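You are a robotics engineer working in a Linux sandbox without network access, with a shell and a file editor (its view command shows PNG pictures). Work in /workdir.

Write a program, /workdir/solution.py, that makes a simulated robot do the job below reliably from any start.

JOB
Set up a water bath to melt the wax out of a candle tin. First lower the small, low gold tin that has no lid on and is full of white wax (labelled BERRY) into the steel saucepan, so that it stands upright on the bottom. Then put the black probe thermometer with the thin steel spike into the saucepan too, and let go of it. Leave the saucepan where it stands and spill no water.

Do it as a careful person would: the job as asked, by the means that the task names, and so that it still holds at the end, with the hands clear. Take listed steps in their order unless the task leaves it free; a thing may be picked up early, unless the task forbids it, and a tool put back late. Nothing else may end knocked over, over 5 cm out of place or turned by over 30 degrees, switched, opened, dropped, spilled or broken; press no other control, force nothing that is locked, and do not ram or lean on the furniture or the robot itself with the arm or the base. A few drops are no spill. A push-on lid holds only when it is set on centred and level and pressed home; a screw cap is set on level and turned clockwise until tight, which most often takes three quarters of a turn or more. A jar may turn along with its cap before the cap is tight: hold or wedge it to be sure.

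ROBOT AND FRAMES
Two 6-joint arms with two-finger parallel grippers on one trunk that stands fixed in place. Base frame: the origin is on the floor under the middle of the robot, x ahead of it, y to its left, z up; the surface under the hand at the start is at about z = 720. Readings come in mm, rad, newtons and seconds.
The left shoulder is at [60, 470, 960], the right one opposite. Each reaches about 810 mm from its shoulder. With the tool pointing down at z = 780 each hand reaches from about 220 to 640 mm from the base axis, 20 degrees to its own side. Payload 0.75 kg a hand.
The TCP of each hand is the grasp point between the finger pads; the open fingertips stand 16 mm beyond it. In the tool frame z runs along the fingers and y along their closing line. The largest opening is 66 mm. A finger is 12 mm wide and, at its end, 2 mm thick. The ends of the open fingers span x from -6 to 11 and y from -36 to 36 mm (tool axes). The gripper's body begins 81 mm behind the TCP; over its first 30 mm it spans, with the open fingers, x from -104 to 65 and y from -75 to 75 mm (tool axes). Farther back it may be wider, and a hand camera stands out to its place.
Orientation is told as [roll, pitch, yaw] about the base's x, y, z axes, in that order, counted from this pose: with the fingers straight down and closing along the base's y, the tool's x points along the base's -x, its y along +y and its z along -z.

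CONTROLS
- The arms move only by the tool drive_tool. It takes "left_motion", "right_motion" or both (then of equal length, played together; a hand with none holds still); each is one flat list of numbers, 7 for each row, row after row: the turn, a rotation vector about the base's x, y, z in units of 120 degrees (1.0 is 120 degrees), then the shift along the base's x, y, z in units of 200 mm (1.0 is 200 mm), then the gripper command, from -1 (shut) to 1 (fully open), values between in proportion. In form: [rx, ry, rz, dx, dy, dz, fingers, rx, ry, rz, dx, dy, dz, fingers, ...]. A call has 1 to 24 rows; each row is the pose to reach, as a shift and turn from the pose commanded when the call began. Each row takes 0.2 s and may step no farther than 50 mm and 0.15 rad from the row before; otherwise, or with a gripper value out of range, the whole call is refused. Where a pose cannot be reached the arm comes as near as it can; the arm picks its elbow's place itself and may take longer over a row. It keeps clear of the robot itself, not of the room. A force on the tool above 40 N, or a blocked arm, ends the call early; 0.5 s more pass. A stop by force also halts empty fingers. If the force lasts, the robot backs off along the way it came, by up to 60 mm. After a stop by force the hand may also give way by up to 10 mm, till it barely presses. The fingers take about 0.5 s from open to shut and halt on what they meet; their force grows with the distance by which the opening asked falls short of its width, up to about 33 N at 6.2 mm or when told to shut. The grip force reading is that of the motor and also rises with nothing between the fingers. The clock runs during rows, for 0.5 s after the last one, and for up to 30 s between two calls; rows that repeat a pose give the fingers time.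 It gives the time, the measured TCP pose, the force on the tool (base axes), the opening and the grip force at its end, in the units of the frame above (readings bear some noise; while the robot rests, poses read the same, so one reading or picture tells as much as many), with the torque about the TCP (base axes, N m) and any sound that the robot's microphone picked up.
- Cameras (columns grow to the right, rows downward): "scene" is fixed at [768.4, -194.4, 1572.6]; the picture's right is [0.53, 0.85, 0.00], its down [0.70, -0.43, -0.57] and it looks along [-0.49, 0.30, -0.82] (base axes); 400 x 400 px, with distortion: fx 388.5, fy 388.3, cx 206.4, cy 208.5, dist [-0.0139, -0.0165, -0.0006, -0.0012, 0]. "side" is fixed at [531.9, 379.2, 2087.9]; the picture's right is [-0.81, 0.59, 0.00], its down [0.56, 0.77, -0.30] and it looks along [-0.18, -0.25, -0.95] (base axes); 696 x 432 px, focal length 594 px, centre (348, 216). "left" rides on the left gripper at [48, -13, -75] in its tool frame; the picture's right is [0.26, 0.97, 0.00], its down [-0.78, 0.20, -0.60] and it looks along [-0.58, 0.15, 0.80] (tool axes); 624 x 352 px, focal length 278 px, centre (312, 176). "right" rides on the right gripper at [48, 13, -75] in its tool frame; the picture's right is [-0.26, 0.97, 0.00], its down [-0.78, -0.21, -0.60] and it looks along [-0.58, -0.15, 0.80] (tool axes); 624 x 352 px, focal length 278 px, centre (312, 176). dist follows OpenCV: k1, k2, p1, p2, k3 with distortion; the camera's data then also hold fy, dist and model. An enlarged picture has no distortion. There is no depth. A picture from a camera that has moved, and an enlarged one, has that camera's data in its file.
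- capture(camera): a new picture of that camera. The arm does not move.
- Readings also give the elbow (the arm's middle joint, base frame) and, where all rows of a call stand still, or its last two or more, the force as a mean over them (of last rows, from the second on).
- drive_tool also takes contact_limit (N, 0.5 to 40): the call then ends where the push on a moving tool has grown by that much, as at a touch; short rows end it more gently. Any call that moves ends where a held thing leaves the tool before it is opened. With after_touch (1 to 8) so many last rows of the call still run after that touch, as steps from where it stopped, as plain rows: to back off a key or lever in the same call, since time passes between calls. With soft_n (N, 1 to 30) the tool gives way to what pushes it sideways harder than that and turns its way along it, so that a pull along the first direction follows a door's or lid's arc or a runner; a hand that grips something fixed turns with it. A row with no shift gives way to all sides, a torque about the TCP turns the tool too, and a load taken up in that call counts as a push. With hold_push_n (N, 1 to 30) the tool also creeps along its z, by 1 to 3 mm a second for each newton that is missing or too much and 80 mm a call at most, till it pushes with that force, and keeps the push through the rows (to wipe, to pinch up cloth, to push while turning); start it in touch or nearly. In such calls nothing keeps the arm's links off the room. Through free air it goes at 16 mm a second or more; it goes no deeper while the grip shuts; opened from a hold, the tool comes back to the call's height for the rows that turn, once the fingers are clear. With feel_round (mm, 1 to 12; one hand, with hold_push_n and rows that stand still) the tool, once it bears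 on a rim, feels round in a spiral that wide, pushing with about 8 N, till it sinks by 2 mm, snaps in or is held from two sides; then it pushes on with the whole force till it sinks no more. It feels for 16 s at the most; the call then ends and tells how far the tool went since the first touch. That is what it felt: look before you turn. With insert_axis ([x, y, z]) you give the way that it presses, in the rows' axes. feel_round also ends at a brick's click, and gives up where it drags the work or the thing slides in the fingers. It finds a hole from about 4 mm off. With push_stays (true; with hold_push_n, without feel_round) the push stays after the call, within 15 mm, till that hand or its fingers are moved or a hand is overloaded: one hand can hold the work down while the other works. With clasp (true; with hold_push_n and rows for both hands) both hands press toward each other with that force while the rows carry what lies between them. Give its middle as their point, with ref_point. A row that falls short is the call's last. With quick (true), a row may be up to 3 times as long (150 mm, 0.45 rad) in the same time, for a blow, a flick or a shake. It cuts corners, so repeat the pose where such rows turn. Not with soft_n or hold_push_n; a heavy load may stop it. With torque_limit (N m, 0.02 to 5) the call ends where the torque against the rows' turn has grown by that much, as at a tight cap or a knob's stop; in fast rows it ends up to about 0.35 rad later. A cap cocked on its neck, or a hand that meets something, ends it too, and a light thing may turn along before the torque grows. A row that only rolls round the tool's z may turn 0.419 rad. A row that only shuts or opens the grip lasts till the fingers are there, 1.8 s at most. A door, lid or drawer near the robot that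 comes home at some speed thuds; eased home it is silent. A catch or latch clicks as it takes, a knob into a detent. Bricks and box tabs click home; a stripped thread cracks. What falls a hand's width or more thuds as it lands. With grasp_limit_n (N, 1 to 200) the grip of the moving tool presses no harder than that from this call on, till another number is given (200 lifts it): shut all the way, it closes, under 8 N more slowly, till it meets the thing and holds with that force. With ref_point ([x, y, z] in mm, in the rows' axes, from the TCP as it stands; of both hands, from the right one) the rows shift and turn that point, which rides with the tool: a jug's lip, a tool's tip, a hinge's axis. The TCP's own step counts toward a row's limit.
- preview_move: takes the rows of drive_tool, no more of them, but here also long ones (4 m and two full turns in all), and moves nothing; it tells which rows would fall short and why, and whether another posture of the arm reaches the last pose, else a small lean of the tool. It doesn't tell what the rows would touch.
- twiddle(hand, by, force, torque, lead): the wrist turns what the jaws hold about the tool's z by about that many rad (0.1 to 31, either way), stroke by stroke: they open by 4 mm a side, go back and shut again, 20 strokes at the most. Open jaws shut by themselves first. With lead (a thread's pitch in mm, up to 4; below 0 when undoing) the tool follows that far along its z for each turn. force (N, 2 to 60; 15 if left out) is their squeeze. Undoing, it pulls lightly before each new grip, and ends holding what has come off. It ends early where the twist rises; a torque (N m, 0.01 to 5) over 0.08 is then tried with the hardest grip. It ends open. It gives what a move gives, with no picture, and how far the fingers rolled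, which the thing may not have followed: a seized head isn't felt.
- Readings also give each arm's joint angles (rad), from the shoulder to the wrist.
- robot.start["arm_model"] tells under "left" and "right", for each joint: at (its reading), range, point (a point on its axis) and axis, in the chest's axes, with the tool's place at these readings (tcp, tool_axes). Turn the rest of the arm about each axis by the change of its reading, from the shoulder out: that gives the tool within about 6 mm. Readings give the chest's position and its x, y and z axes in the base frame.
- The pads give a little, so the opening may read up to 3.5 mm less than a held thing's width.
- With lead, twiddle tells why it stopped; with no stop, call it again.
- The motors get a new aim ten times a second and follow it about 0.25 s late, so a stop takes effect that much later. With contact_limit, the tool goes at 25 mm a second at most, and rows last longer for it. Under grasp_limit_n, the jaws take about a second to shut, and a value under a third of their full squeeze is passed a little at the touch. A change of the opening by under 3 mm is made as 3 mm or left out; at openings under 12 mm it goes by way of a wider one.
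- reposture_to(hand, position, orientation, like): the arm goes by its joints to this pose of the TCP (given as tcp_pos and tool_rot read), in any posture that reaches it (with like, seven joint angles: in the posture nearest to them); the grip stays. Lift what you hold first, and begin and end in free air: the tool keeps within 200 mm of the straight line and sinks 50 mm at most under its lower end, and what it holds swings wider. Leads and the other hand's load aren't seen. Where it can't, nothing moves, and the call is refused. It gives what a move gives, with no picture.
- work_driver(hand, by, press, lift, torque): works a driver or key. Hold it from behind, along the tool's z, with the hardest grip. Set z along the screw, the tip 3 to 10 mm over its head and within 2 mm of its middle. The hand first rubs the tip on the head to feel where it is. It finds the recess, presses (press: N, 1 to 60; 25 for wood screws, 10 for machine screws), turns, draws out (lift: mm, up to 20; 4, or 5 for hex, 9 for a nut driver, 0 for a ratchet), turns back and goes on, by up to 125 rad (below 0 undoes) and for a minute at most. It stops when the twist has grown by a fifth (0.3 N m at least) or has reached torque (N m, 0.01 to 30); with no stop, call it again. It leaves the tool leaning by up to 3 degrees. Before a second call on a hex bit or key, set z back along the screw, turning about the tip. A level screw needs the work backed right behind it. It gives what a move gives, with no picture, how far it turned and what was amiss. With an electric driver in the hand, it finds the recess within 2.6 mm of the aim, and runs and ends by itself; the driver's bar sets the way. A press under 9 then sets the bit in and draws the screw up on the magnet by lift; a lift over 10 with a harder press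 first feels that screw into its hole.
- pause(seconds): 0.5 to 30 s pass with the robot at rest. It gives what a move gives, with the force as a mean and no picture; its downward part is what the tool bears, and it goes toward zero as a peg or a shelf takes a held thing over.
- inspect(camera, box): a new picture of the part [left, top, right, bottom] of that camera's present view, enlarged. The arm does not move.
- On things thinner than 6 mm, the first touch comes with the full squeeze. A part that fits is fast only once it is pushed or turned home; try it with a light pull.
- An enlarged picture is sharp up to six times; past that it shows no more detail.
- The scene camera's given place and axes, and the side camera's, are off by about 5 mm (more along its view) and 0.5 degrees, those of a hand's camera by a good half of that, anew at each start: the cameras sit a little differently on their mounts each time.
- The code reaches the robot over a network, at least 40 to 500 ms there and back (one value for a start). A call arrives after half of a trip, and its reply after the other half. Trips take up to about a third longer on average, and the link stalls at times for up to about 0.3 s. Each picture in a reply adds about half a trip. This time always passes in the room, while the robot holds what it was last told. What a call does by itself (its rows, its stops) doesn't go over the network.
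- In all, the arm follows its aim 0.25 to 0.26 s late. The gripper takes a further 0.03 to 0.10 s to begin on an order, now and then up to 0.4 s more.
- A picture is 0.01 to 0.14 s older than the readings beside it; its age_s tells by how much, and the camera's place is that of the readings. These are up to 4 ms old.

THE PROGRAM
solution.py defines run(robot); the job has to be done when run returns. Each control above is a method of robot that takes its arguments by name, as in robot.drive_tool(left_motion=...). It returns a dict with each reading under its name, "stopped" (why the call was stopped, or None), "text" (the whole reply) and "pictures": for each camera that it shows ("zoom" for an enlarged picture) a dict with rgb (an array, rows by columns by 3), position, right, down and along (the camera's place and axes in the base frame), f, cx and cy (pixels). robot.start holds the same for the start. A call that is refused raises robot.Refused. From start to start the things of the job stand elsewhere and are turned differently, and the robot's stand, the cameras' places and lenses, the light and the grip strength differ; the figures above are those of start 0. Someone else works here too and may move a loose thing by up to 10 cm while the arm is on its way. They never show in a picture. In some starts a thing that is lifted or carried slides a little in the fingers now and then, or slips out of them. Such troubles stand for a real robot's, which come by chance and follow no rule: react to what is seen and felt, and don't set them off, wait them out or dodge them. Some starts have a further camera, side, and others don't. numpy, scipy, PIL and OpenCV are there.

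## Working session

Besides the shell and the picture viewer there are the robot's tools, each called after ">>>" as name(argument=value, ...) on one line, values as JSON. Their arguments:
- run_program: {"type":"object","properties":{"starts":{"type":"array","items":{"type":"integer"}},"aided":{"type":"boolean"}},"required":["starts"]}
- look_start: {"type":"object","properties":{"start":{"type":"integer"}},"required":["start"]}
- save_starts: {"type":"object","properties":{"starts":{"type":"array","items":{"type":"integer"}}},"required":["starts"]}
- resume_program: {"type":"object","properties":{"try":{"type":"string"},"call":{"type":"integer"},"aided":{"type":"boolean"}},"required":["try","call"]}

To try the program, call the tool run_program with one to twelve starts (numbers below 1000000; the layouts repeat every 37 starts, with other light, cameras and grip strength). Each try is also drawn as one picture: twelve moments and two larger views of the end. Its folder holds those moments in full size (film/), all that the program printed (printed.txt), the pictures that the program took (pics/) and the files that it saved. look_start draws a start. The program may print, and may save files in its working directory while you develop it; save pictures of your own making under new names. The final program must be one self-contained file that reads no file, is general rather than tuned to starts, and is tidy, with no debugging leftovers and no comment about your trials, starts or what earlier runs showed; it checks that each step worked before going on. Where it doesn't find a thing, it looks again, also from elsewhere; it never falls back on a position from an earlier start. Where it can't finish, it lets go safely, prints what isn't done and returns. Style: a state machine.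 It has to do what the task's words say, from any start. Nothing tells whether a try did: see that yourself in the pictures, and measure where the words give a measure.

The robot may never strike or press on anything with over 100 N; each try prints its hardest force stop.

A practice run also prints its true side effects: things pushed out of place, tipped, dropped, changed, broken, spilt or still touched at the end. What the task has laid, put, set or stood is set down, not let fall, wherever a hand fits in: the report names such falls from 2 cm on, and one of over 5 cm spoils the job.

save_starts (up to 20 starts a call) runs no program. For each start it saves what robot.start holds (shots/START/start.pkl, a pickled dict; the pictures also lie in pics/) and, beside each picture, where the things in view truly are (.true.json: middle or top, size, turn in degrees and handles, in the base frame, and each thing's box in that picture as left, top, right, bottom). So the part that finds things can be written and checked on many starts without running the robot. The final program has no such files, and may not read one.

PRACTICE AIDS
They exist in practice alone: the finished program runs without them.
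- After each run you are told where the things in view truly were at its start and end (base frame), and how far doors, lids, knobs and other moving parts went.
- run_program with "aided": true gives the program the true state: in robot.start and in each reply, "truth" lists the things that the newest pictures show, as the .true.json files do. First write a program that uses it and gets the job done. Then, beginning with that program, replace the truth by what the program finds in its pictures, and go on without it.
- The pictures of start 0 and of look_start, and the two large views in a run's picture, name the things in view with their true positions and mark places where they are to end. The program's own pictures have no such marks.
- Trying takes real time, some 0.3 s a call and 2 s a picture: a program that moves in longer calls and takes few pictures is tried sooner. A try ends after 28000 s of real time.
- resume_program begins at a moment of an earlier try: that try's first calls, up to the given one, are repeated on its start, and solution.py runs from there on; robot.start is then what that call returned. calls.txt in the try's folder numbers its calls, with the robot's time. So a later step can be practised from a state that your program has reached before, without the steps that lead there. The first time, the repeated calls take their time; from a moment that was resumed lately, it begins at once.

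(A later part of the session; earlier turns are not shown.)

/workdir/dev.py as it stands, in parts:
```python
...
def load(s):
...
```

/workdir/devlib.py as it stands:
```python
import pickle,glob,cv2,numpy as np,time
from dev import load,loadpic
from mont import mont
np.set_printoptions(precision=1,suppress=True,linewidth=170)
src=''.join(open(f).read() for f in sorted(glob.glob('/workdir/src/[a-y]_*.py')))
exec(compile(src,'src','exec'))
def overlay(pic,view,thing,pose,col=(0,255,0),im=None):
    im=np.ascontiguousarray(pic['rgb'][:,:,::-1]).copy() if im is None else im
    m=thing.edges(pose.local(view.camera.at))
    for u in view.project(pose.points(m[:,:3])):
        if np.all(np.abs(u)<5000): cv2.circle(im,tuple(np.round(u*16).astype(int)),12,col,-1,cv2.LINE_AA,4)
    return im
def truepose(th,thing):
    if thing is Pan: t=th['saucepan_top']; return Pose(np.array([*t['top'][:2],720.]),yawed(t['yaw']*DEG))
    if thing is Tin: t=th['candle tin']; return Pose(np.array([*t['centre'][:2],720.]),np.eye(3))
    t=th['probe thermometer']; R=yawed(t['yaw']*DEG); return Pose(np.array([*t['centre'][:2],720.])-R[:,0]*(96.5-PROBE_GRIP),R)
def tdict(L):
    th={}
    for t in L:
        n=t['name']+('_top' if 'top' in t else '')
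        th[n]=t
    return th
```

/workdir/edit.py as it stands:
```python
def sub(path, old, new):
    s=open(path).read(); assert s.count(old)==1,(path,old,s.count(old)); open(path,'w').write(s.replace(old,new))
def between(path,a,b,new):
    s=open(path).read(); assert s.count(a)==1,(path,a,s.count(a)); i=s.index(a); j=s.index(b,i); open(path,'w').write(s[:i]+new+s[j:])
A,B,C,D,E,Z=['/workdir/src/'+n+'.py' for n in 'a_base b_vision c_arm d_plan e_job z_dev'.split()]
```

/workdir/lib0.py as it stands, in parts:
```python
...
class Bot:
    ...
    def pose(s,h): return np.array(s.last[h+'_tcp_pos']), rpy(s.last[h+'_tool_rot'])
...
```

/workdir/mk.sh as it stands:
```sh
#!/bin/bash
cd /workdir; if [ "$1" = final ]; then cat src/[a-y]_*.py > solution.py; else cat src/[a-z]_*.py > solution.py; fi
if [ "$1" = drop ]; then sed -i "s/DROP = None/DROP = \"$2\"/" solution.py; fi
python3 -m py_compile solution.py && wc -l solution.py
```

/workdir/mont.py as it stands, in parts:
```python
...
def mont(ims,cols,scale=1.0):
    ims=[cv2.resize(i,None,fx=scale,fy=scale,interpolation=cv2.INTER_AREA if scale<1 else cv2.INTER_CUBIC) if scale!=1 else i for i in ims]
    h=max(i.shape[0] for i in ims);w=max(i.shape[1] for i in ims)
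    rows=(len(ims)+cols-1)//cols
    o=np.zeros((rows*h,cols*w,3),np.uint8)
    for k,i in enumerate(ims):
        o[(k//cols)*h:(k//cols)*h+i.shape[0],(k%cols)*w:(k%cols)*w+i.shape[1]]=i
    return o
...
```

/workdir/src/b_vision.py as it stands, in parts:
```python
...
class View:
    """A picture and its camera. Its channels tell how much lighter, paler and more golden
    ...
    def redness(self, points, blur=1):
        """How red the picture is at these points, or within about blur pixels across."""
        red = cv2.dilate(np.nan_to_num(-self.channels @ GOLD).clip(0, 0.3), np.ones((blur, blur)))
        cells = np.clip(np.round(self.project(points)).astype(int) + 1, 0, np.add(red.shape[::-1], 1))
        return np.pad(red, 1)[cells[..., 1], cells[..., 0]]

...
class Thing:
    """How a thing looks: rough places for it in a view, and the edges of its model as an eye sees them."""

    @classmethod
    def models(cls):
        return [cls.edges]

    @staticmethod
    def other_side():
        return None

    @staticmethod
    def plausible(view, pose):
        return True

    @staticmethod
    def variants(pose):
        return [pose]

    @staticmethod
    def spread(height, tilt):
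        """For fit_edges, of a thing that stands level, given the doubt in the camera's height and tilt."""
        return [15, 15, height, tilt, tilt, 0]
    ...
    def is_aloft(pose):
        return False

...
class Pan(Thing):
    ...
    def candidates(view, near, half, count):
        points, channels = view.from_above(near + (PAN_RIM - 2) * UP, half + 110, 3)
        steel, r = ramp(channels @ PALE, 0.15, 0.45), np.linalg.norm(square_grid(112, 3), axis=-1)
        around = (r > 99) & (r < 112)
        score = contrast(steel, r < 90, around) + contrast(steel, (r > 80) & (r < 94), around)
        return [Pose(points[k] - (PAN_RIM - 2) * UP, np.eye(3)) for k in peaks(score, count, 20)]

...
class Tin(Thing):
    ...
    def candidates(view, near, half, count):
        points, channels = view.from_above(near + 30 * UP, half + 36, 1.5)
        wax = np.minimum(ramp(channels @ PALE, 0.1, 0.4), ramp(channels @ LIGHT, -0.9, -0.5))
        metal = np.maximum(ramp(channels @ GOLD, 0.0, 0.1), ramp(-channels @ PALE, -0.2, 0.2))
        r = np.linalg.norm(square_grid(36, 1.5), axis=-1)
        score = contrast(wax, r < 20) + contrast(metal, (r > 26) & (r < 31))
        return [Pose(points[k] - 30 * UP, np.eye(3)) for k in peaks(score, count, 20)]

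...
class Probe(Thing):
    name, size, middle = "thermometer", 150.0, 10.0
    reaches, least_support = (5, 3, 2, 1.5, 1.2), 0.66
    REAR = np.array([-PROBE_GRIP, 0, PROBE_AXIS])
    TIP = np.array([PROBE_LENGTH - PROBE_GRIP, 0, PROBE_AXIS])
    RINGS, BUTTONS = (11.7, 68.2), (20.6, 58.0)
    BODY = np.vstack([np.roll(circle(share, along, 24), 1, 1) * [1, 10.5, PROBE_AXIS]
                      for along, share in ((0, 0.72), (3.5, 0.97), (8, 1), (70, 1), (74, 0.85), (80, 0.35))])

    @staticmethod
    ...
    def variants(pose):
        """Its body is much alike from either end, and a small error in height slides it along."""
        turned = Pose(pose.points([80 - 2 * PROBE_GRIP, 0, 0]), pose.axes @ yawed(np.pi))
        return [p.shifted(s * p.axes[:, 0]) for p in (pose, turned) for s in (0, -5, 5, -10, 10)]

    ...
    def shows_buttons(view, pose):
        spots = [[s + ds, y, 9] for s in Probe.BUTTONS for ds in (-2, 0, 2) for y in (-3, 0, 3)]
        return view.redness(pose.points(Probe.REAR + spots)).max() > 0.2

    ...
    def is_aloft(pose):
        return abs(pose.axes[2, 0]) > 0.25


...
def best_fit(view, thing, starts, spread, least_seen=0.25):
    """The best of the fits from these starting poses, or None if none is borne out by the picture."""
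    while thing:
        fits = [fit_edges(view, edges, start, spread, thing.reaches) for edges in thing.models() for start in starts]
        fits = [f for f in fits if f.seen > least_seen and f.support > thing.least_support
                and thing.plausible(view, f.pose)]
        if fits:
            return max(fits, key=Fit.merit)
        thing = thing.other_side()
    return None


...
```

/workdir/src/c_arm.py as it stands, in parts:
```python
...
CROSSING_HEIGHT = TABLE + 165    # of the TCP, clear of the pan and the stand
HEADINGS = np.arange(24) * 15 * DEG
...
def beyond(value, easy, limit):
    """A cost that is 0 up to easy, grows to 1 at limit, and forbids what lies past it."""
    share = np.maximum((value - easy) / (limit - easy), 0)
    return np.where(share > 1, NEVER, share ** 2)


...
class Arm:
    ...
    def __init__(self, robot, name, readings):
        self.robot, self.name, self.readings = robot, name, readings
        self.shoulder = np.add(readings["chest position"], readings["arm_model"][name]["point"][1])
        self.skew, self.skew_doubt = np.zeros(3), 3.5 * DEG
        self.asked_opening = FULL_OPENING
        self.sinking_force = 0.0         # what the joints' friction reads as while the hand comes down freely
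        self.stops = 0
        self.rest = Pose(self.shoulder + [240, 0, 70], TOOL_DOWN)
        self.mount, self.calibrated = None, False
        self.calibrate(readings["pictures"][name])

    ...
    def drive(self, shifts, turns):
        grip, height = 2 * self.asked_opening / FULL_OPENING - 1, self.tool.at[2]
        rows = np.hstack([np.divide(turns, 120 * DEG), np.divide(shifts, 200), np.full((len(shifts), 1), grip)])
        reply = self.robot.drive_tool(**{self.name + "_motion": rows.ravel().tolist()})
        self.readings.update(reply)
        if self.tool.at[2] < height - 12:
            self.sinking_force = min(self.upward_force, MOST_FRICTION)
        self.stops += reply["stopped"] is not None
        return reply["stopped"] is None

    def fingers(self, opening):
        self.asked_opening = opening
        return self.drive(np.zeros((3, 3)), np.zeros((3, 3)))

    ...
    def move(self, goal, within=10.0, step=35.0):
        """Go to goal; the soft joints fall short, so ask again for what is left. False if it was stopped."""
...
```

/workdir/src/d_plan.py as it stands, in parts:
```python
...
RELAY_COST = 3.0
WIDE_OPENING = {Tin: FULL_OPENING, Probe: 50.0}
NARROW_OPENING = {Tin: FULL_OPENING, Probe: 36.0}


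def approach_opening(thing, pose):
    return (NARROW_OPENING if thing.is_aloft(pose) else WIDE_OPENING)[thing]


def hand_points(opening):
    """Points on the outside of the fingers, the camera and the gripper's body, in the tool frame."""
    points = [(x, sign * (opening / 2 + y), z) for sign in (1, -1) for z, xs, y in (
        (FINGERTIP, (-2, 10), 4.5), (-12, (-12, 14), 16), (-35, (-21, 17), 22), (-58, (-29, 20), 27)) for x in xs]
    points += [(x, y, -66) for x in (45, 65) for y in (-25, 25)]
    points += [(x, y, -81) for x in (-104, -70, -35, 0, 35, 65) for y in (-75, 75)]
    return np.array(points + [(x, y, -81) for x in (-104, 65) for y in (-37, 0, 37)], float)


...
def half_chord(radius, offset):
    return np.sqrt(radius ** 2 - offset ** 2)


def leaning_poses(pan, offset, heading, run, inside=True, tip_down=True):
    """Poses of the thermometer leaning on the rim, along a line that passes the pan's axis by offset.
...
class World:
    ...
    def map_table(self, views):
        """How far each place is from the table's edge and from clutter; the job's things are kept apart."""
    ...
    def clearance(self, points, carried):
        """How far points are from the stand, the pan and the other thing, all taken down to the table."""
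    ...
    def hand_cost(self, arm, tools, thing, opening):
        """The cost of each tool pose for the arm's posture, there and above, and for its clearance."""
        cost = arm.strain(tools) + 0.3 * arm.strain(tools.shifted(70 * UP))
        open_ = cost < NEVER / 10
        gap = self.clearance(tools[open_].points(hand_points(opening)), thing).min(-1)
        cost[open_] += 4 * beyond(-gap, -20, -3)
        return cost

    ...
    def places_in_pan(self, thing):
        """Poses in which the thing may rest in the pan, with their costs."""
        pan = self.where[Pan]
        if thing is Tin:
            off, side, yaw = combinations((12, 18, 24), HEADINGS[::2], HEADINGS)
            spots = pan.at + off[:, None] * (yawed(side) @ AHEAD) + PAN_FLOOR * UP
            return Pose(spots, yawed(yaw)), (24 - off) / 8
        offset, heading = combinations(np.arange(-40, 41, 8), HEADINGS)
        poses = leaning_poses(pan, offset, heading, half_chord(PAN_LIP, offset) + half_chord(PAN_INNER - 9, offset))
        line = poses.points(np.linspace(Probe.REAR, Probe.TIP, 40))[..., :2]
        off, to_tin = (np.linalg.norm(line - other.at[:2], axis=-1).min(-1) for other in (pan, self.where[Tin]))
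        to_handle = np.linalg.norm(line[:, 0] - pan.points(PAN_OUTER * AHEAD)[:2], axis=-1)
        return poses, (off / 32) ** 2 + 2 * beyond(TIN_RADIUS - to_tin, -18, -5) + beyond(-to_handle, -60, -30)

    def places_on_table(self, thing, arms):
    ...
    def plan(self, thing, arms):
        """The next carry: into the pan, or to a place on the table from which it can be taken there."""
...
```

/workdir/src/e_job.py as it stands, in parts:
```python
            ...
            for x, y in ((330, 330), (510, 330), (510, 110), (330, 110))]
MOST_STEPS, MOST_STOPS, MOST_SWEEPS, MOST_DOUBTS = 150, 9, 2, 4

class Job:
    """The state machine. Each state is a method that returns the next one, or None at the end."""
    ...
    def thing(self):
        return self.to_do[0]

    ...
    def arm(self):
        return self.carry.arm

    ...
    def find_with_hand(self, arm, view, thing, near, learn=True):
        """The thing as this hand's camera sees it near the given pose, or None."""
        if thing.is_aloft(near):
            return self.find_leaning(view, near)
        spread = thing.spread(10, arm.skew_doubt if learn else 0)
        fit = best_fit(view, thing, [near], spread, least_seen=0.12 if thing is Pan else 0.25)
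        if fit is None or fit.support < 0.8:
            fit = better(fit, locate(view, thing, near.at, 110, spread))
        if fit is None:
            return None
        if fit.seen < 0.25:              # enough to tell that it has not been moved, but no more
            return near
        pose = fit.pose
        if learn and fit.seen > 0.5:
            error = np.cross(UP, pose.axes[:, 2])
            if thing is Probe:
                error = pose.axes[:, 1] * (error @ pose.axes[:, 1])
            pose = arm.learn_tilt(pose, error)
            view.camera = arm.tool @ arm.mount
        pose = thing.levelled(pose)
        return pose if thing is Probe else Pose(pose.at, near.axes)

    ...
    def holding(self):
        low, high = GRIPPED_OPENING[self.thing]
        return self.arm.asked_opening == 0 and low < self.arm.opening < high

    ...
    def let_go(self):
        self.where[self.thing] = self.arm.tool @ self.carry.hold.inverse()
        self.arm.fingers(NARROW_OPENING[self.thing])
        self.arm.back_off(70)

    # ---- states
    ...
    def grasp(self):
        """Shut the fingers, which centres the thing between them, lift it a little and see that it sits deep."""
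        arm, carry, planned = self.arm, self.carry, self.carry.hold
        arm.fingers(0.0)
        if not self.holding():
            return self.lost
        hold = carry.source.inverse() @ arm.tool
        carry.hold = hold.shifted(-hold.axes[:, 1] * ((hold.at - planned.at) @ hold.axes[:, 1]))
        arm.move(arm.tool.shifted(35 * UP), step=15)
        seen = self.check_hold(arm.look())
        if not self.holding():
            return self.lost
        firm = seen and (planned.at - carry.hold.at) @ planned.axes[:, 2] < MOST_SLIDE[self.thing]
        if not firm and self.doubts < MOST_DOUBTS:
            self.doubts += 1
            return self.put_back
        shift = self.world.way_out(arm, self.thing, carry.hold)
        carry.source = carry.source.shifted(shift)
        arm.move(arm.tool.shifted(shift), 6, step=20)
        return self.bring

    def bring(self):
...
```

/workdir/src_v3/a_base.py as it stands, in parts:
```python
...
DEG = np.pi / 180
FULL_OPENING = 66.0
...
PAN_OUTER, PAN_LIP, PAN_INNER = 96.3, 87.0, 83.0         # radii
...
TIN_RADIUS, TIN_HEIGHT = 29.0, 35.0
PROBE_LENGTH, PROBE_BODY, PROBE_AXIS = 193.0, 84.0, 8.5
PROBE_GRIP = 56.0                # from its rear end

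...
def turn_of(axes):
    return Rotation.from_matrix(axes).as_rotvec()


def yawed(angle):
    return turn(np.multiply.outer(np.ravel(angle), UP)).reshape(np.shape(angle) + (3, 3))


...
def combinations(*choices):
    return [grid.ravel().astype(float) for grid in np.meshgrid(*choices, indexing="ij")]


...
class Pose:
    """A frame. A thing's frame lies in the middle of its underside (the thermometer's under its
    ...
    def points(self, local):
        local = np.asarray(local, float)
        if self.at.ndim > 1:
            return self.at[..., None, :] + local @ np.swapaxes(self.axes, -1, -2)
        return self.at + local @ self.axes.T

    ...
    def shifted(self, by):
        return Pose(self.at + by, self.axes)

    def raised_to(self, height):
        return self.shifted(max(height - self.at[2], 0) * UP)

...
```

```bash
cd /workdir && cat > u21.py <<'E'
import glob,re,numpy as np
rows=[]
for d in sorted(glob.glob('runs/00[6-9]_*')+glob.glob('runs/01*')):
    st=None;true=None
    for l in open(d+'/log.txt'):
        if l.startswith('=='): st=l.split()[1]
        m=re.match(r'\s+fit o(\d+) sauce (ok|NO) sup ([\d.]+) seen ([\d.]+) \[([^\]]*)\]',l)
        if m:
            p=np.array(m[5].split(),float)
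            if true is None and m[2]=='ok': true=p
            if true is not None: rows.append((st,m[2],float(m[3]),float(m[4]),np.linalg.norm((p-true)[:2]),d[5:],int(m[1])))
for st in sorted(set(r[0] for r in rows)):
    good=[r for r in rows if r[0]==st and r[4]<30]; bad=[r for r in rows if r[0]==st and r[4]>=30]
    print(st,len(good),'sup pct',np.percentile([r[2] for r in good],[0,2,10,50]).round(2) if good else '','seen',np.percentile([r[3] for r in good],[0,2,10,50]).round(2) if good else '','bad',len(bad),sorted([(r[2],r[3]) for r in bad])[-5:])
    print('   low',[(r[1],r[2],r[3],round(r[4]),r[5],r[6]) for r in good if r[2]<0.62 or r[3]<0.2])
E
python3 u21.py
```

```text
bring 106 sup pct [0.63 0.67 0.79 0.92] seen [0.08 0.14 0.18 0.34] bad 17 [(0.45, 0.25), (0.47, 0.28), (0.53, 0.09), (0.59, 0.09), (0.65, 0.1)]
   low [('NO', 0.82, 0.18, 14, '008_start13', 14), ('NO', 0.82, 0.17, 14, '008_start13', 14), ('NO', 0.83, 0.18, 13, '008_start13', 28), ('NO', 0.83, 0.18, 13, '008_start13', 28), ('NO', 0.93, 0.18, 12, '008_start7', 14), ('NO', 0.93, 0.18, 12, '008_start7', 14), ('ok', 0.9, 0.14, 13, '009_start23', 47), ('ok', 1.0, 0.17, 7, '012_start48', 59), ('ok', 0.83, 0.17, 13, '012_start50', 34), ('ok', 1.0, 0.19, 17, '012_start59', 24), ('NO', 0.7, 0.08, 16, '012_start60', 54), ('NO', 0.64, 0.11, 18, '012_start60', 73)]
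check_pan 96 sup pct [0.61 0.66 0.72 0.87] seen [0.64 0.66 0.67 0.75] bad 1 [(0.91, 0.76)]
   low [('ok', 0.61, 0.73, 5, '008_start12', 61)]
recover 92 sup pct [0.64 0.72 0.75 0.84] seen [0.69 0.69 0.71 0.75] bad 1 [(0.92, 0.74)]
   low []
survey 49 sup pct [0.42 0.43 0.48 0.73] seen [1. 1. 1. 1.] bad 16 [(0.07, 1.0), (0.07, 1.0), (0.11, 0.84), (0.14, 1.0), (0.14, 1.0)]
   low [('ok', 0.61, 1.0, 0, '006_start0', 4), ('ok', 0.53, 1.0, 0, '007_start4', 4), ('ok', 0.57, 1.0, 0, '007_start5', 4), ('ok', 0.48, 1.0, 0, '008_start10', 4), ('ok', 0.43, 1.0, 0, '008_start12', 4), ('ok', 0.56, 1.0, 0, '008_start14', 4), ('ok', 0.48, 1.0, 0, '008_start8', 4), ('ok', 0.55, 1.0, 0, '009_start22', 4), ('ok', 0.56, 1.0, 0, '010_start47', 4), ('ok', 0.54, 1.0, 0, '010_start56', 4), ('ok', 0.58, 1.0, 0, '012_start26', 4), ('ok', 0.42, 1.0, 0, '012_start45', 4), ('ok', 0.48, 1.0, 0, '012_start48', 4), ('ok', 0.48, 1.0, 0, '012_start52', 4)]
view_pan 75 sup pct [0.49 0.62 0.69 0.78] seen [0.61 0.64 0.67 0.73] bad 20 [(0.24, 0.76), (0.26, 0.89), (0.27, 0.6), (0.75, 0.73), (0.77, 0.73)]
   low [('ok', 0.49, 0.63, 20, '007_start1', 26), ('ok', 0.61, 0.69, 23, '008_start15', 8)]
```

```bash
cd /workdir && cat mont.py | head -20; python3 -c "
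from mont import mont
import cv2
mont([cv2.imread('runs/012_start60/o%03d.jpg'%n) for n in (54,73,55,67)],2,'v/m1.png')
" 
```

```text
import sys,cv2,numpy as np
def mont(ims,cols,scale=1.0):
    ims=[cv2.resize(i,None,fx=scale,fy=scale,interpolation=cv2.INTER_AREA if scale<1 else cv2.INTER_CUBIC) if scale!=1 else i for i in ims]
    h=max(i.shape[0] for i in ims);w=max(i.shape[1] for i in ims)
    rows=(len(ims)+cols-1)//cols
    o=np.zeros((rows*h,cols*w,3),np.uint8)
    for k,i in enumerate(ims):
        o[(k//cols)*h:(k//cols)*h+i.shape[0],(k%cols)*w:(k%cols)*w+i.shape[1]]=i
    return o
if __name__=='__main__':
    out,cols,scale=sys.argv[1],int(sys.argv[2]),float(sys.argv[3])
    ims=[]
    for f in sys.argv[4:]:
        i=cv2.imread(f); cv2.putText(i,f[-32:],(3,14),0,0.45,(0,255,0),1); ims.append(i)
    cv2.imwrite(out,mont(ims,cols,scale))Traceback (most recent call last):
  File "<string>", line 4, in <module>
    mont([cv2.imread('runs/012_start60/o%03d.jpg'%n) for n in (54,73,55,67)],2,'v/m1.png')
    ~~~~^^^^^^^^^^^^^^^^^^^^^^^^^^^^^^^^^^^^^^^^^^^^^^^^^^^^^^^^^^^^^^^^^^^^^^^^^^^^^^^^^^
  File "/workdir/mont.py", line 3, in mont
    ims=[cv2.resize(i,None,fx=scale,fy=scale,interpolation=cv2.INTER_AREA if scale<1 else cv2.INTER_CUBIC) if scale!=1 else i for i in ims]
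                                                                             ^^^^^^^
TypeError: '<' not supported between instances of 'str' and 'int'
```

```bash
cd /workdir && python3 mont.py v/m1.png 2 0.8 runs/012_start60/o054.jpg runs/012_start60/o073.jpg runs/012_start60/o055.jpg runs/012_start60/o067.jpg; python3 - <<'E'
exec(open('/workdir/u21.py').read().split('for st in')[0])
print([r for r in rows if r[4]>=30 and r[1]=='ok'])
E
```

```text
[('view_pan', 'ok', 0.77, 0.73, np.float64(33.331816632160944), '010_start47', 17), ('view_pan', 'ok', 0.75, 0.73, np.float64(33.33781636520304), '010_start47', 17), ('check_pan', 'ok', 0.91, 0.76, np.float64(32.109967299889924), '010_start47', 26), ('recover', 'ok', 0.92, 0.74, np.float64(30.176315215744967), '010_start47', 46), ('bring', 'ok', 0.45, 0.25, np.float64(233.30259321319173), '012_start60', 54), ('bring', 'ok', 0.47, 0.28, np.float64(260.2516474491564), '012_start60', 73)]
```

View /workdir/v/m1.png

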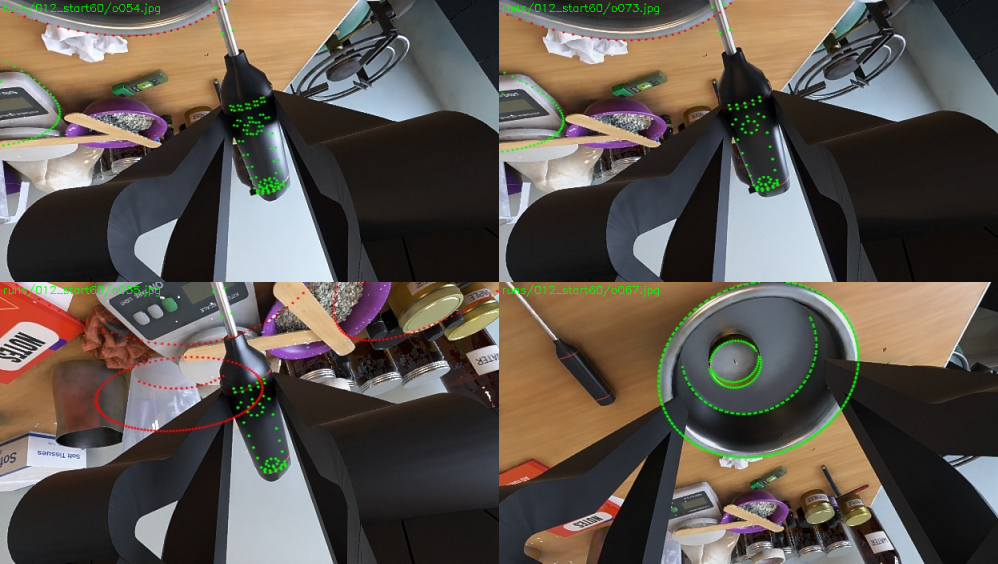

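```bash
cd /workdir && cat > e9.py <<'E'
from edit import *
sub(A,'PROBE_GRIP = 56.0                # from its rear end','PROBE_GRIP = 40.0                # from its rear end: between the buttons, which the pads must not press')
sub(B,'''    @staticmethod
    def plausible(view, pose):
        return True
''','''    @staticmethod
    def plausible(view, fit):
        return True
''')
sub(B,'''    def plausible(view, pose):
        rings = view.redness(pose.points(Probe.REAR + [[s, 0, 8.3] for s in Probe.RINGS]), 3)
        return rings.max() > 0.08 and not Probe.shows_buttons(view, pose)
''','''    def plausible(view, fit):
        rings = view.redness(fit.pose.points(Probe.REAR + [[s, 0, 8.3] for s in Probe.RINGS]), 3)
        return rings.max() > 0.08 and not Probe.shows_buttons(view, fit.pose)
''')
sub(B,'''                and thing.plausible(view, f.pose)]''','''                and thing.plausible(view, f)]''')
sub(B,'''        fits = [f for f in fits if f.seen > least_seen and f.support > thing.least_support
                and thing.plausible(view, f)]''','''        fits = [f for f in fits if f.seen > least_seen and f.support > thing.least_support and thing.plausible(view, f)]''')
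sub(B,'''    @staticmethod
    def solids(spare):
        handle = product(''','''    @staticmethod
    def plausible(view, fit):
        """A short piece of its rim is like many another edge, so it has to match well."""
        return fit.support > 0.65 - 0.25 * fit.seen

    @staticmethod
    def solids(spare):
        handle = product(''')
sub(B,'name, size, middle = "thermometer", 150.0, 10.0','name, size, middle = "thermometer", 160.0, 10.0')
sub(B,'''        turned = Pose(pose.points([80 - 2 * PROBE_GRIP, 0, 0]), pose.axes @ yawed(np.pi))
''','''        turned = Pose(pose.at, pose.axes @ yawed(np.pi))
''')
sub(E,'least_seen=0.12 if thing is Pan else 0.25','least_seen=0.05 if thing is Pan else 0.25')
E
python3 e9.py; grep -n "PROBE_GRIP" src/*.py devlib.py | cut -c1-150; ls shots | wc -l; cat dev.py | head -30; grep -l "world.plan\|\.plan(" *.py
```

```text
src/a_base.py:29:PROBE_GRIP = 40.0                # from its rear end: between the buttons, which the pads must not press
src/b_vision.py:290:    REAR = np.array([-PROBE_GRIP, 0, PROBE_AXIS])
src/b_vision.py:291:    TIP = np.array([PROBE_LENGTH - PROBE_GRIP, 0, PROBE_AXIS])
src/b_vision.py:304:            s = grid @ [np.cos(angle), np.sin(angle)] + PROBE_GRIP
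src/d_plan.py:26:    return np.array([(s - PROBE_GRIP, y, 0) for s in (0, 40, 80) for y in (-10, 10)]
src/d_plan.py:27:                    + [(s - PROBE_GRIP, 0, 0) for s in (110, 140, 170, PROBE_LENGTH)], float)
devlib.py:16:    t=th['probe thermometer']; R=yawed(t['yaw']*DEG); return Pose(np.array([*t['centre'][:2],720.])-R[:,0]*(96.5-PROBE_GRIP),R)
27
import pickle,json,glob,sys,cv2
import numpy as np
def load(s):
    d=pickle.load(open(f'shots/{s}/start.pkl','rb'))
    th={}
    for c in d['pictures']:
        for t in json.load(open(f'shots/{s}/pics/000_{c}.true.json'))['things']:
            n=t['name']+('_top' if 'top' in t else '')
            if n=='tin lid' and t['size'][0]!=60: n='lid2'
            th[n]=t
    return d,th
def loadpic(f):
    p=json.load(open(f[:-4]+'.json'))
    p={k:(np.array(v) if isinstance(v,list) else v) for k,v in p.items()}
    p['rgb']=cv2.imread(f[:-4]+'.png')[:,:,::-1].copy()
    return p
def proj(p,X):
    X=np.asarray(X,float)-p['position']
    x=X@p['right']/(X@p['along']); y=X@p['down']/(X@p['along'])
    if 'dist' in p:
        k1,k2,p1,p2,k3=p['dist']; r2=x*x+y*y; g=1+k1*r2+k2*r2*r2+k3*r2**3
        x,y=x*g+2*p1*x*y+p2*(r2+2*x*x), y*g+p1*(r2+2*y*y)+2*p2*x*y
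    return np.stack([p['f']*x+p['cx'],p.get('fy',p['f'])*y+p['cy']],-1)
def circ(c,r,z,n=90):
    a=np.linspace(0,2*np.pi,n)
    return np.stack([c[0]+r*np.cos(a),c[1]+r*np.sin(a),np.full(n,z)],-1)
def draw(im,uv,col=(0,255,0),k=1):
    cv2.polylines(im,[np.round((uv*k-0.5)*16).astype(np.int32)],False,col,1,cv2.LINE_AA,4)
e8.py
solution.py
u8.py
```

```bash
cd /workdir && cat u8.py; cat > u22.py <<'E'
import sys,re
import devlib; from devlib import *
import types
def build(grip):
    g={}; s=re.sub(r'PROBE_GRIP = [\d.]+','PROBE_GRIP = %f'%grip,devlib.src)
    m=types.ModuleType('m%d'%grip); sys.modules[m.__name__]=m; exec(compile(s,'s','exec'),m.__dict__); return m
def one(s):
    d,th=load(s); out='%2d '%s
    for m in M:
        class Rb: start=d
        job=m.Job(Rb); w=job.world
        for T,U in ((m.Pan,Pan),(m.Tin,Tin),(m.Probe,Probe)):
            p=truepose(th,U); w.where[T]=m.Pose(p.at+(p.axes[:,0]*(m.PROBE_GRIP-PROBE_GRIP) if U is Probe else 0),p.axes)
        w.map_table([m.View(d['pictures'][c],hidden=[x for a in job.arms for x in a.solids()]) for c in job.fixed_cameras])
        out+=' || '
        for T in (m.Tin,m.Probe):
            for k in range(3):
                c=w.plan(T,job.arms)
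                if c is None: out+=' NONE'; break
                w.where[T]=c.place
                if T is m.Probe:
                    tool=c.place@c.hold
                    out+=' %s%.1f'%(c.arm.name[0],c.cost)
                    if c.into_pan: out+=' gap %.0f off %.0f hold %s'%(w.clearance(tool.points(m.hand_points(m.NARROW_OPENING[T])),T).min(),abs((c.place.at-w.where[m.Pan].at)@c.place.axes[:,1]),np.round(m.turn_of(c.hold.axes@m.TOOL_DOWN)/DEG).astype(int))
                if c.into_pan: break
    return out
M=[build(g) for g in (56,40)]
from multiprocessing import Pool
with Pool(4) as P:
    for o in P.map(one,range(27)): print(o)
E
nproc; time python3 u22.py
```

```text
from devlib import *
def desc(c):
    if c is None: return 'NONE'
    l,y=lean_and_yaw(c.grasp.axes); t=c.place@c.hold; l2,y2=lean_and_yaw(t.axes)
    return '%.1f %s %.0f>%s%.0f'%(c.cost,c.arm.name[0],np.linalg.norm(l)/DEG,'PAN ' if c.into_pan else '%d,%d '%tuple(c.place.at[:2]),np.linalg.norm(l2)/DEG)
maps=[]
for s in range(27):
    d,th=load(s); arms=[Arm(None,n,d) for n in('left','right')]; w=World()
    for t in(Pan,Tin,Probe): w.where[t]=truepose(th,t)
    w.map_table([View(d['pictures']['scene'],hidden=arms[0].solids()+arms[1].solids())]); maps.append(cv2.applyColorMap(np.clip(w.room*3,0,255).astype(np.uint8),2)[20:190,20:200])
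    out=[];t0=time.time()
    for thing in(Tin,Probe):
        for k in range(3):
            c=w.plan(thing,arms); out.append(desc(c))
            if c is None: break
            w.where[thing]=c.place
            if c.into_pan: break
        out.append('')
    print(s,' | '.join(out[:-1]),'%.0fs'%(time.time()-t0))
cv2.imwrite('v/a.png',mont(maps,9,1))
2
 0  ||  r5.0 l1.6 gap 13 off 16 hold [ 0 -7  0] ||  r8.0 l4.9 gap 3 off 16 hold [  0 -14   0]
 1  ||  r6.3 l1.5 gap 13 off 16 hold [ 0 -7  0] ||  r9.5 l4.7 gap 3 off 16 hold [  0 -14   0]
 2  ||  r6.7 l2.4 gap 17 off 16 hold [ -5 -21  -1] ||  r9.6 l5.4 gap 5 off 16 hold [ -5 -21  -1]
 3  ||  r5.0 l1.5 gap 13 off 16 hold [ 0 -7  0] ||  r8.3 l4.8 gap 3 off 16 hold [  0 -14   0]
 4  ||  r5.7 l2.5 gap 17 off 16 hold [ -5 -21  -1] ||  r8.2 l4.9 gap 3 off 16 hold [  0 -14   0]
 5  ||  r4.8 l1.7 gap 16 off 16 hold [ -5 -14  -1] ||  r8.0 l4.8 gap 5 off 16 hold [ -5 -14  -1]
 6  ||  r6.5 l2.6 gap 9 off 24 hold [  0 -14   0] ||  r10.1 l6.3 gap 5 off 16 hold [ -5 -14  -1]
 7  ||  r6.1 l2.9 gap 9 off 24 hold [ 0 -7  0] ||  r9.9 l6.8 gap 4 off 16 hold [-5 -7  0]
 8  ||  r4.6 l1.6 gap 16 off 16 hold [-5 -7  0] ||  r7.8 l4.7 gap 3 off 16 hold [  0 -14   0]
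 9  ||  r5.7 l1.5 gap 13 off 16 hold [ 0 -7  0] ||  r8.9 l4.7 gap 3 off 16 hold [  0 -14   0]
10  ||  r5.7 l1.5 gap 13 off 16 hold [ 0 -7  0] ||  r8.3 l4.7 gap 3 off 16 hold [  0 -14   0]
11  ||  r6.6 l2.3 gap 17 off 16 hold [ -5 -21  -1] ||  r9.3 l5.3 gap 5 off 16 hold [ -5 -21  -1]
12  ||  r16.7 l2.6 gap 9 off 24 hold [  0 -14   0] ||  r20.7 l6.1 gap 3 off 16 hold [  0 -14   0]
13  ||  r5.1 gap 10 off 24 hold [  0   0 180] ||  r9.4 gap 4 off 16 hold [5 7 0]
14  ||  r6.6 l3.2 gap 16 off 16 hold [ 5 -7  0] ||  r9.1 l6.1 gap 6 off 16 hold [-10 -14  -1]
15  ||  r4.5 l1.5 gap 13 off 16 hold [ 0 -7  0] ||  r7.8 l4.7 gap 3 off 16 hold [  0 -14   0]
16  ||  r6.9 l1.5 gap 13 off 16 hold [ 0 -7  0] ||  r9.4 l4.7 gap 3 off 16 hold [  0 -14   0]
17  ||  r4.8 l1.7 gap 16 off 16 hold [ -5 -14  -1] ||  r7.9 l4.7 gap 3 off 16 hold [  0 -14   0]
18  ||  r6.2 l1.9 gap 13 off 16 hold [ 0 -7  0] ||  r9.6 l5.2 gap 3 off 16 hold [ 0 -7  0]
19  ||  r4.9 l1.7 gap 16 off 16 hold [ -5 -14  -1] ||  r8.0 l4.7 gap 3 off 16 hold [  0 -14   0]
20  ||  r9.1 l4.4 gap 17 off 16 hold [-10 -14  -1] ||  r11.3 l7.4 gap 6 off 16 hold [ 10 -21   2]
21  ||  r6.9 gap 10 off 24 hold [ -11   -8 -179] ||  r10.2 l5.4 gap 5 off 16 hold [ -5 -14  -1]
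22  ||  r5.5 l1.7 gap 13 off 16 hold [ 0 -7  0] ||  r8.8 l5.0 gap 3 off 16 hold [  0 -14   0]
23  ||  r8.0 gap 11 off 24 hold [ -11   -8 -179] ||  r11.9 gap 7 off 16 hold [ -11  -16 -178]
24  ||  r6.9 l1.5 gap 13 off 16 hold [ 0 -7  0] ||  r10.1 l4.7 gap 3 off 16 hold [  0 -14   0]
25  ||  r7.5 l3.3 gap 16 off 16 hold [-5 -7  0] ||  r10.4 l6.2 gap 6 off 16 hold [-10  -7  -1]
26  ||  r6.6 l1.5 gap 13 off 16 hold [ 0 -7  0] ||  r8.9 l4.7 gap 3 off 16 hold [  0 -14   0]
real	1m9.792s
user	1m58.573s
sys	0m16.380s
```

```bash
cd /workdir && cat > e10.py <<'E'
from edit import *
sub(A,'PROBE_GRIP = 40.0 ','PROBE_GRIP = 42.0 ')
sub(B,'''        turned = Pose(pose.at, pose.axes @ yawed(np.pi))
''','''        turned = Pose(pose.points([80 - 2 * PROBE_GRIP, 0, 0]), pose.axes @ yawed(np.pi))
''')
between(D,'WIDE_OPENING = ','def hand_points','''WIDE_OPENING = {Tin: FULL_OPENING, Probe: 50.0}
NARROW_OPENING = {Tin: FULL_OPENING, Probe: 29.0}


def approach_opening(thing, pose):
    return WIDE_OPENING[thing] - 14 * thing.is_aloft(pose)


''')
sub(D,'cost[open_] += 4 * beyond(-gap, -20, -3)','cost[open_] += 4 * beyond(-gap, -20, -3 if thing is Tin else 0)')
sub(C,'''        self.stops += reply["stopped"] is not None
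''','''        self.stops += reply["stopped"] is not None and self.opening > 5
''')
sub(C,'''        self.stops = 0
''','''        self.stops = 0                   # by force; the slip of a load leaves the fingers shut and is not counted
''')
sub(E,'''        arm.move(arm.tool.shifted(shift), 6, step=20)
        return self.bring
''','''        arm.move(arm.tool.shifted(shift), 6, step=20)
        return self.bring if self.holding() else self.lost
''')
sub(E,'= 150, 9, 2, 4','= 220, 8, 2, 4')
sub(E,'''        arm.fingers(NARROW_OPENING[self.thing])
        arm.move(arm.tool.raised_to(CROSSING_HEIGHT))
''','''        arm.fingers(NARROW_OPENING[self.thing])
        arm.move(arm.tool.raised_to(CROSSING_HEIGHT))
''')
E
python3 e10.py; sed -i 's/for g in (56,40)/for g in (42,)/; s/Pool(4)/Pool(2)/' u22.py; python3 u22.py
```

```text
 0  ||  r6.0 l2.9 gap 7 off 16 hold [  0 -14   0]
 1  ||  r7.5 l2.7 gap 7 off 16 hold [  0 -14   0]
 2  ||  r7.8 l3.3 gap 7 off 16 hold [  0 -14   0]
 3  ||  r6.3 l2.8 gap 6 off 16 hold [ 0 -7  0]
 4  ||  r6.4 l2.9 gap 7 off 16 hold [  0 -14   0]
 5  ||  r6.1 l2.8 gap 7 off 16 hold [  0 -14   0]
 6  ||  r8.1 l4.2 gap 7 off 16 hold [  0 -14   0]
 7  ||  r8.0 l4.8 gap 6 off 16 hold [ 0 -7  0]
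 8  ||  r5.8 l2.7 gap 7 off 16 hold [  0 -14   0]
 9  ||  r6.9 l2.7 gap 7 off 16 hold [  0 -14   0]
10  ||  r6.3 l2.7 gap 7 off 16 hold [  0 -14   0]
11  ||  r7.6 l3.6 gap 8 off 16 hold [ -5 -21  -1]
12  ||  r18.6 l4.1 gap 7 off 16 hold [  0 -14   0]
13  ||  r6.8 gap 1 off 24 hold [0 0 0]
14  ||  r7.6 l4.4 gap 8 off 16 hold [ -5 -21  -1]
15  ||  r5.8 l2.7 gap 7 off 16 hold [  0 -14   0]
16  ||  r7.5 l2.7 gap 7 off 16 hold [  0 -14   0]
17  ||  r5.9 l2.7 gap 7 off 16 hold [  0 -14   0]
18  ||  r7.5 l3.1 gap 6 off 16 hold [ 0 -7  0]
19  ||  r6.0 l2.7 gap 7 off 16 hold [  0 -14   0]
20  ||  r9.8 l5.9 gap 8 off 16 hold [  5 -21   1]
21  ||  r8.2 l3.4 gap 8 off 16 hold [ -5 -14  -1]
22  ||  r6.7 l2.9 gap 6 off 16 hold [ 0 -7  0]
23  ||  r9.9 l4.6 gap 7 off 16 hold [ -5 -14  -1]
24  ||  r8.1 l2.7 gap 7 off 16 hold [  0 -14   0]
25  ||  r8.8 l4.7 gap 9 off 16 hold [-10  -7  -1]
26  ||  r6.9 l2.7 gap 7 off 16 hold [  0 -14   0]
```

```bash
cd /workdir && cat > e11.py <<'E'
from edit import *
sub(D,'-3 if thing is Tin else 0)','-2)')
sub(D,'''        offset, heading = combinations(np.arange(-40, 41, 8), HEADINGS)
        poses = leaning_poses(pan, offset, heading, half_chord(PAN_LIP, offset) + half_chord(PAN_INNER - 9, offset))
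''','''        offset, heading, spare = combinations(np.arange(-28, 29, 4), HEADINGS, (9, 5))
        poses = leaning_poses(pan, offset, heading, half_chord(PAN_LIP, offset) + half_chord(PAN_INNER - spare, offset))
''')
sub(D,'''        return poses, (off / 32) ** 2 + 2 * beyond(TIN_RADIUS - to_tin, -18, -5) + beyond(-to_handle, -60, -30)
''','''        return poses, ((off / 32) ** 2 + (9 - spare) / 2.5 + 2 * beyond(TIN_RADIUS - to_tin, -18, -5)
                       + beyond(-to_handle, -60, -30))
''')
E
python3 e11.py; time python3 u22.py
```

```text
 0  ||  r6.4 l3.3 gap 7 off 16 hold [  0 -14   0]
 1  ||  r7.9 l3.1 gap 7 off 16 hold [  0 -14   0]
 2  ||  r8.2 l3.8 gap 7 off 16 hold [  0 -21   0]
 3  ||  r6.7 l3.2 gap 7 off 16 hold [  0 -14   0]
 4  ||  r6.8 l3.4 gap 7 off 16 hold [  0 -14   0]
 5  ||  r6.5 l3.4 gap 8 off 16 hold [ -5 -14  -1]
 6  ||  r8.5 l4.6 gap 4 off 20 hold [  0 -14   0]
 7  ||  r8.2 l5.0 gap 4 off 20 hold [ 0 -7  0]
 8  ||  r6.2 l3.2 gap 7 off 16 hold [  0 -14   0]
 9  ||  r7.4 l3.2 gap 7 off 16 hold [  0 -14   0]
10  ||  r6.7 l3.2 gap 7 off 16 hold [  0 -14   0]
11  ||  r7.9 l3.9 gap 8 off 16 hold [ -5 -21  -1]
12  ||  r19.0 l4.6 gap 4 off 20 hold [  0 -14   0]
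13  ||  r7.3 gap 4 off 20 hold [0 0 0]
14  ||  r7.8 l4.7 gap 10 off 12 hold [ -5 -14  -1]
15  ||  r6.2 l3.2 gap 7 off 16 hold [  0 -14   0]
16  ||  r7.9 l3.2 gap 7 off 16 hold [  0 -14   0]
17  ||  r6.3 l3.2 gap 7 off 16 hold [  0 -14   0]
18  ||  r7.9 l3.6 gap 6 off 16 hold [ 0 -7  0]
19  ||  r6.4 l3.2 gap 7 off 16 hold [  0 -14   0]
20  ||  r10.0 l6.0 gap 11 off 12 hold [  5 -21   1]
21  ||  r8.7 l3.9 gap 8 off 16 hold [ -5 -14  -1]
22  ||  r7.2 l3.4 gap 6 off 16 hold [ 0 -7  0]
23  ||  r10.5 gap 8 off 16 hold [-10   0   0]
24  ||  r8.5 l3.2 gap 7 off 16 hold [  0 -14   0]
25  ||  r9.1 l5.0 gap 9 off 16 hold [-10  -7  -1]
26  ||  r7.3 l3.2 gap 7 off 16 hold [  0 -14   0]
real	0m51.257s
user	1m17.867s
sys	0m11.718s
```

```bash
cd /workdir && cat > u23.py <<'E'
exec(open('u22.py').read().split('def one')[0])
M=[build(g) for g in (56,42)]
def one(s):
    d,th=load(s); out=[]
    for m in M:
        class Rb: start=d
        job=m.Job(Rb); o=''
        p=truepose(th,Probe); c0=p.points([40-PROBE_GRIP,0,0])
        for c in job.fixed_cameras:
            v=m.View(d['pictures'][c],hidden=[x for a in job.arms for x in a.solids()])
            r=[k for k,q in enumerate(m.Probe.candidates(v,m.MAP_MIDDLE,330,4)) if np.linalg.norm(q.points([40-m.PROBE_GRIP,0,0])-c0)<20]
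            o+=str(r[0]) if r else '-'
        out.append(o)
    return '%d:%s'%(s,'/'.join(out))
from multiprocessing import Pool
with Pool(2) as P: print(*P.map(one,range(27)))
E
python3 u23.py; ./mk.sh
```

```text
0:01/01 1:10/10 2:00/00 3:01/01 4:00/00 5:0-/0- 6:00/00 7:00/00 8:00/00 9:00/00 10:0-/0- 11:01/01 12:10/10 13:00/00 14:01/02 15:01/01 16:0-/0- 17:00/00 18:0-/0- 19:00/00 20:00/00 21:00/00 22:00/00 23:20/20 24:00/00 25:02/02 26:00/00
1535 solution.py
```

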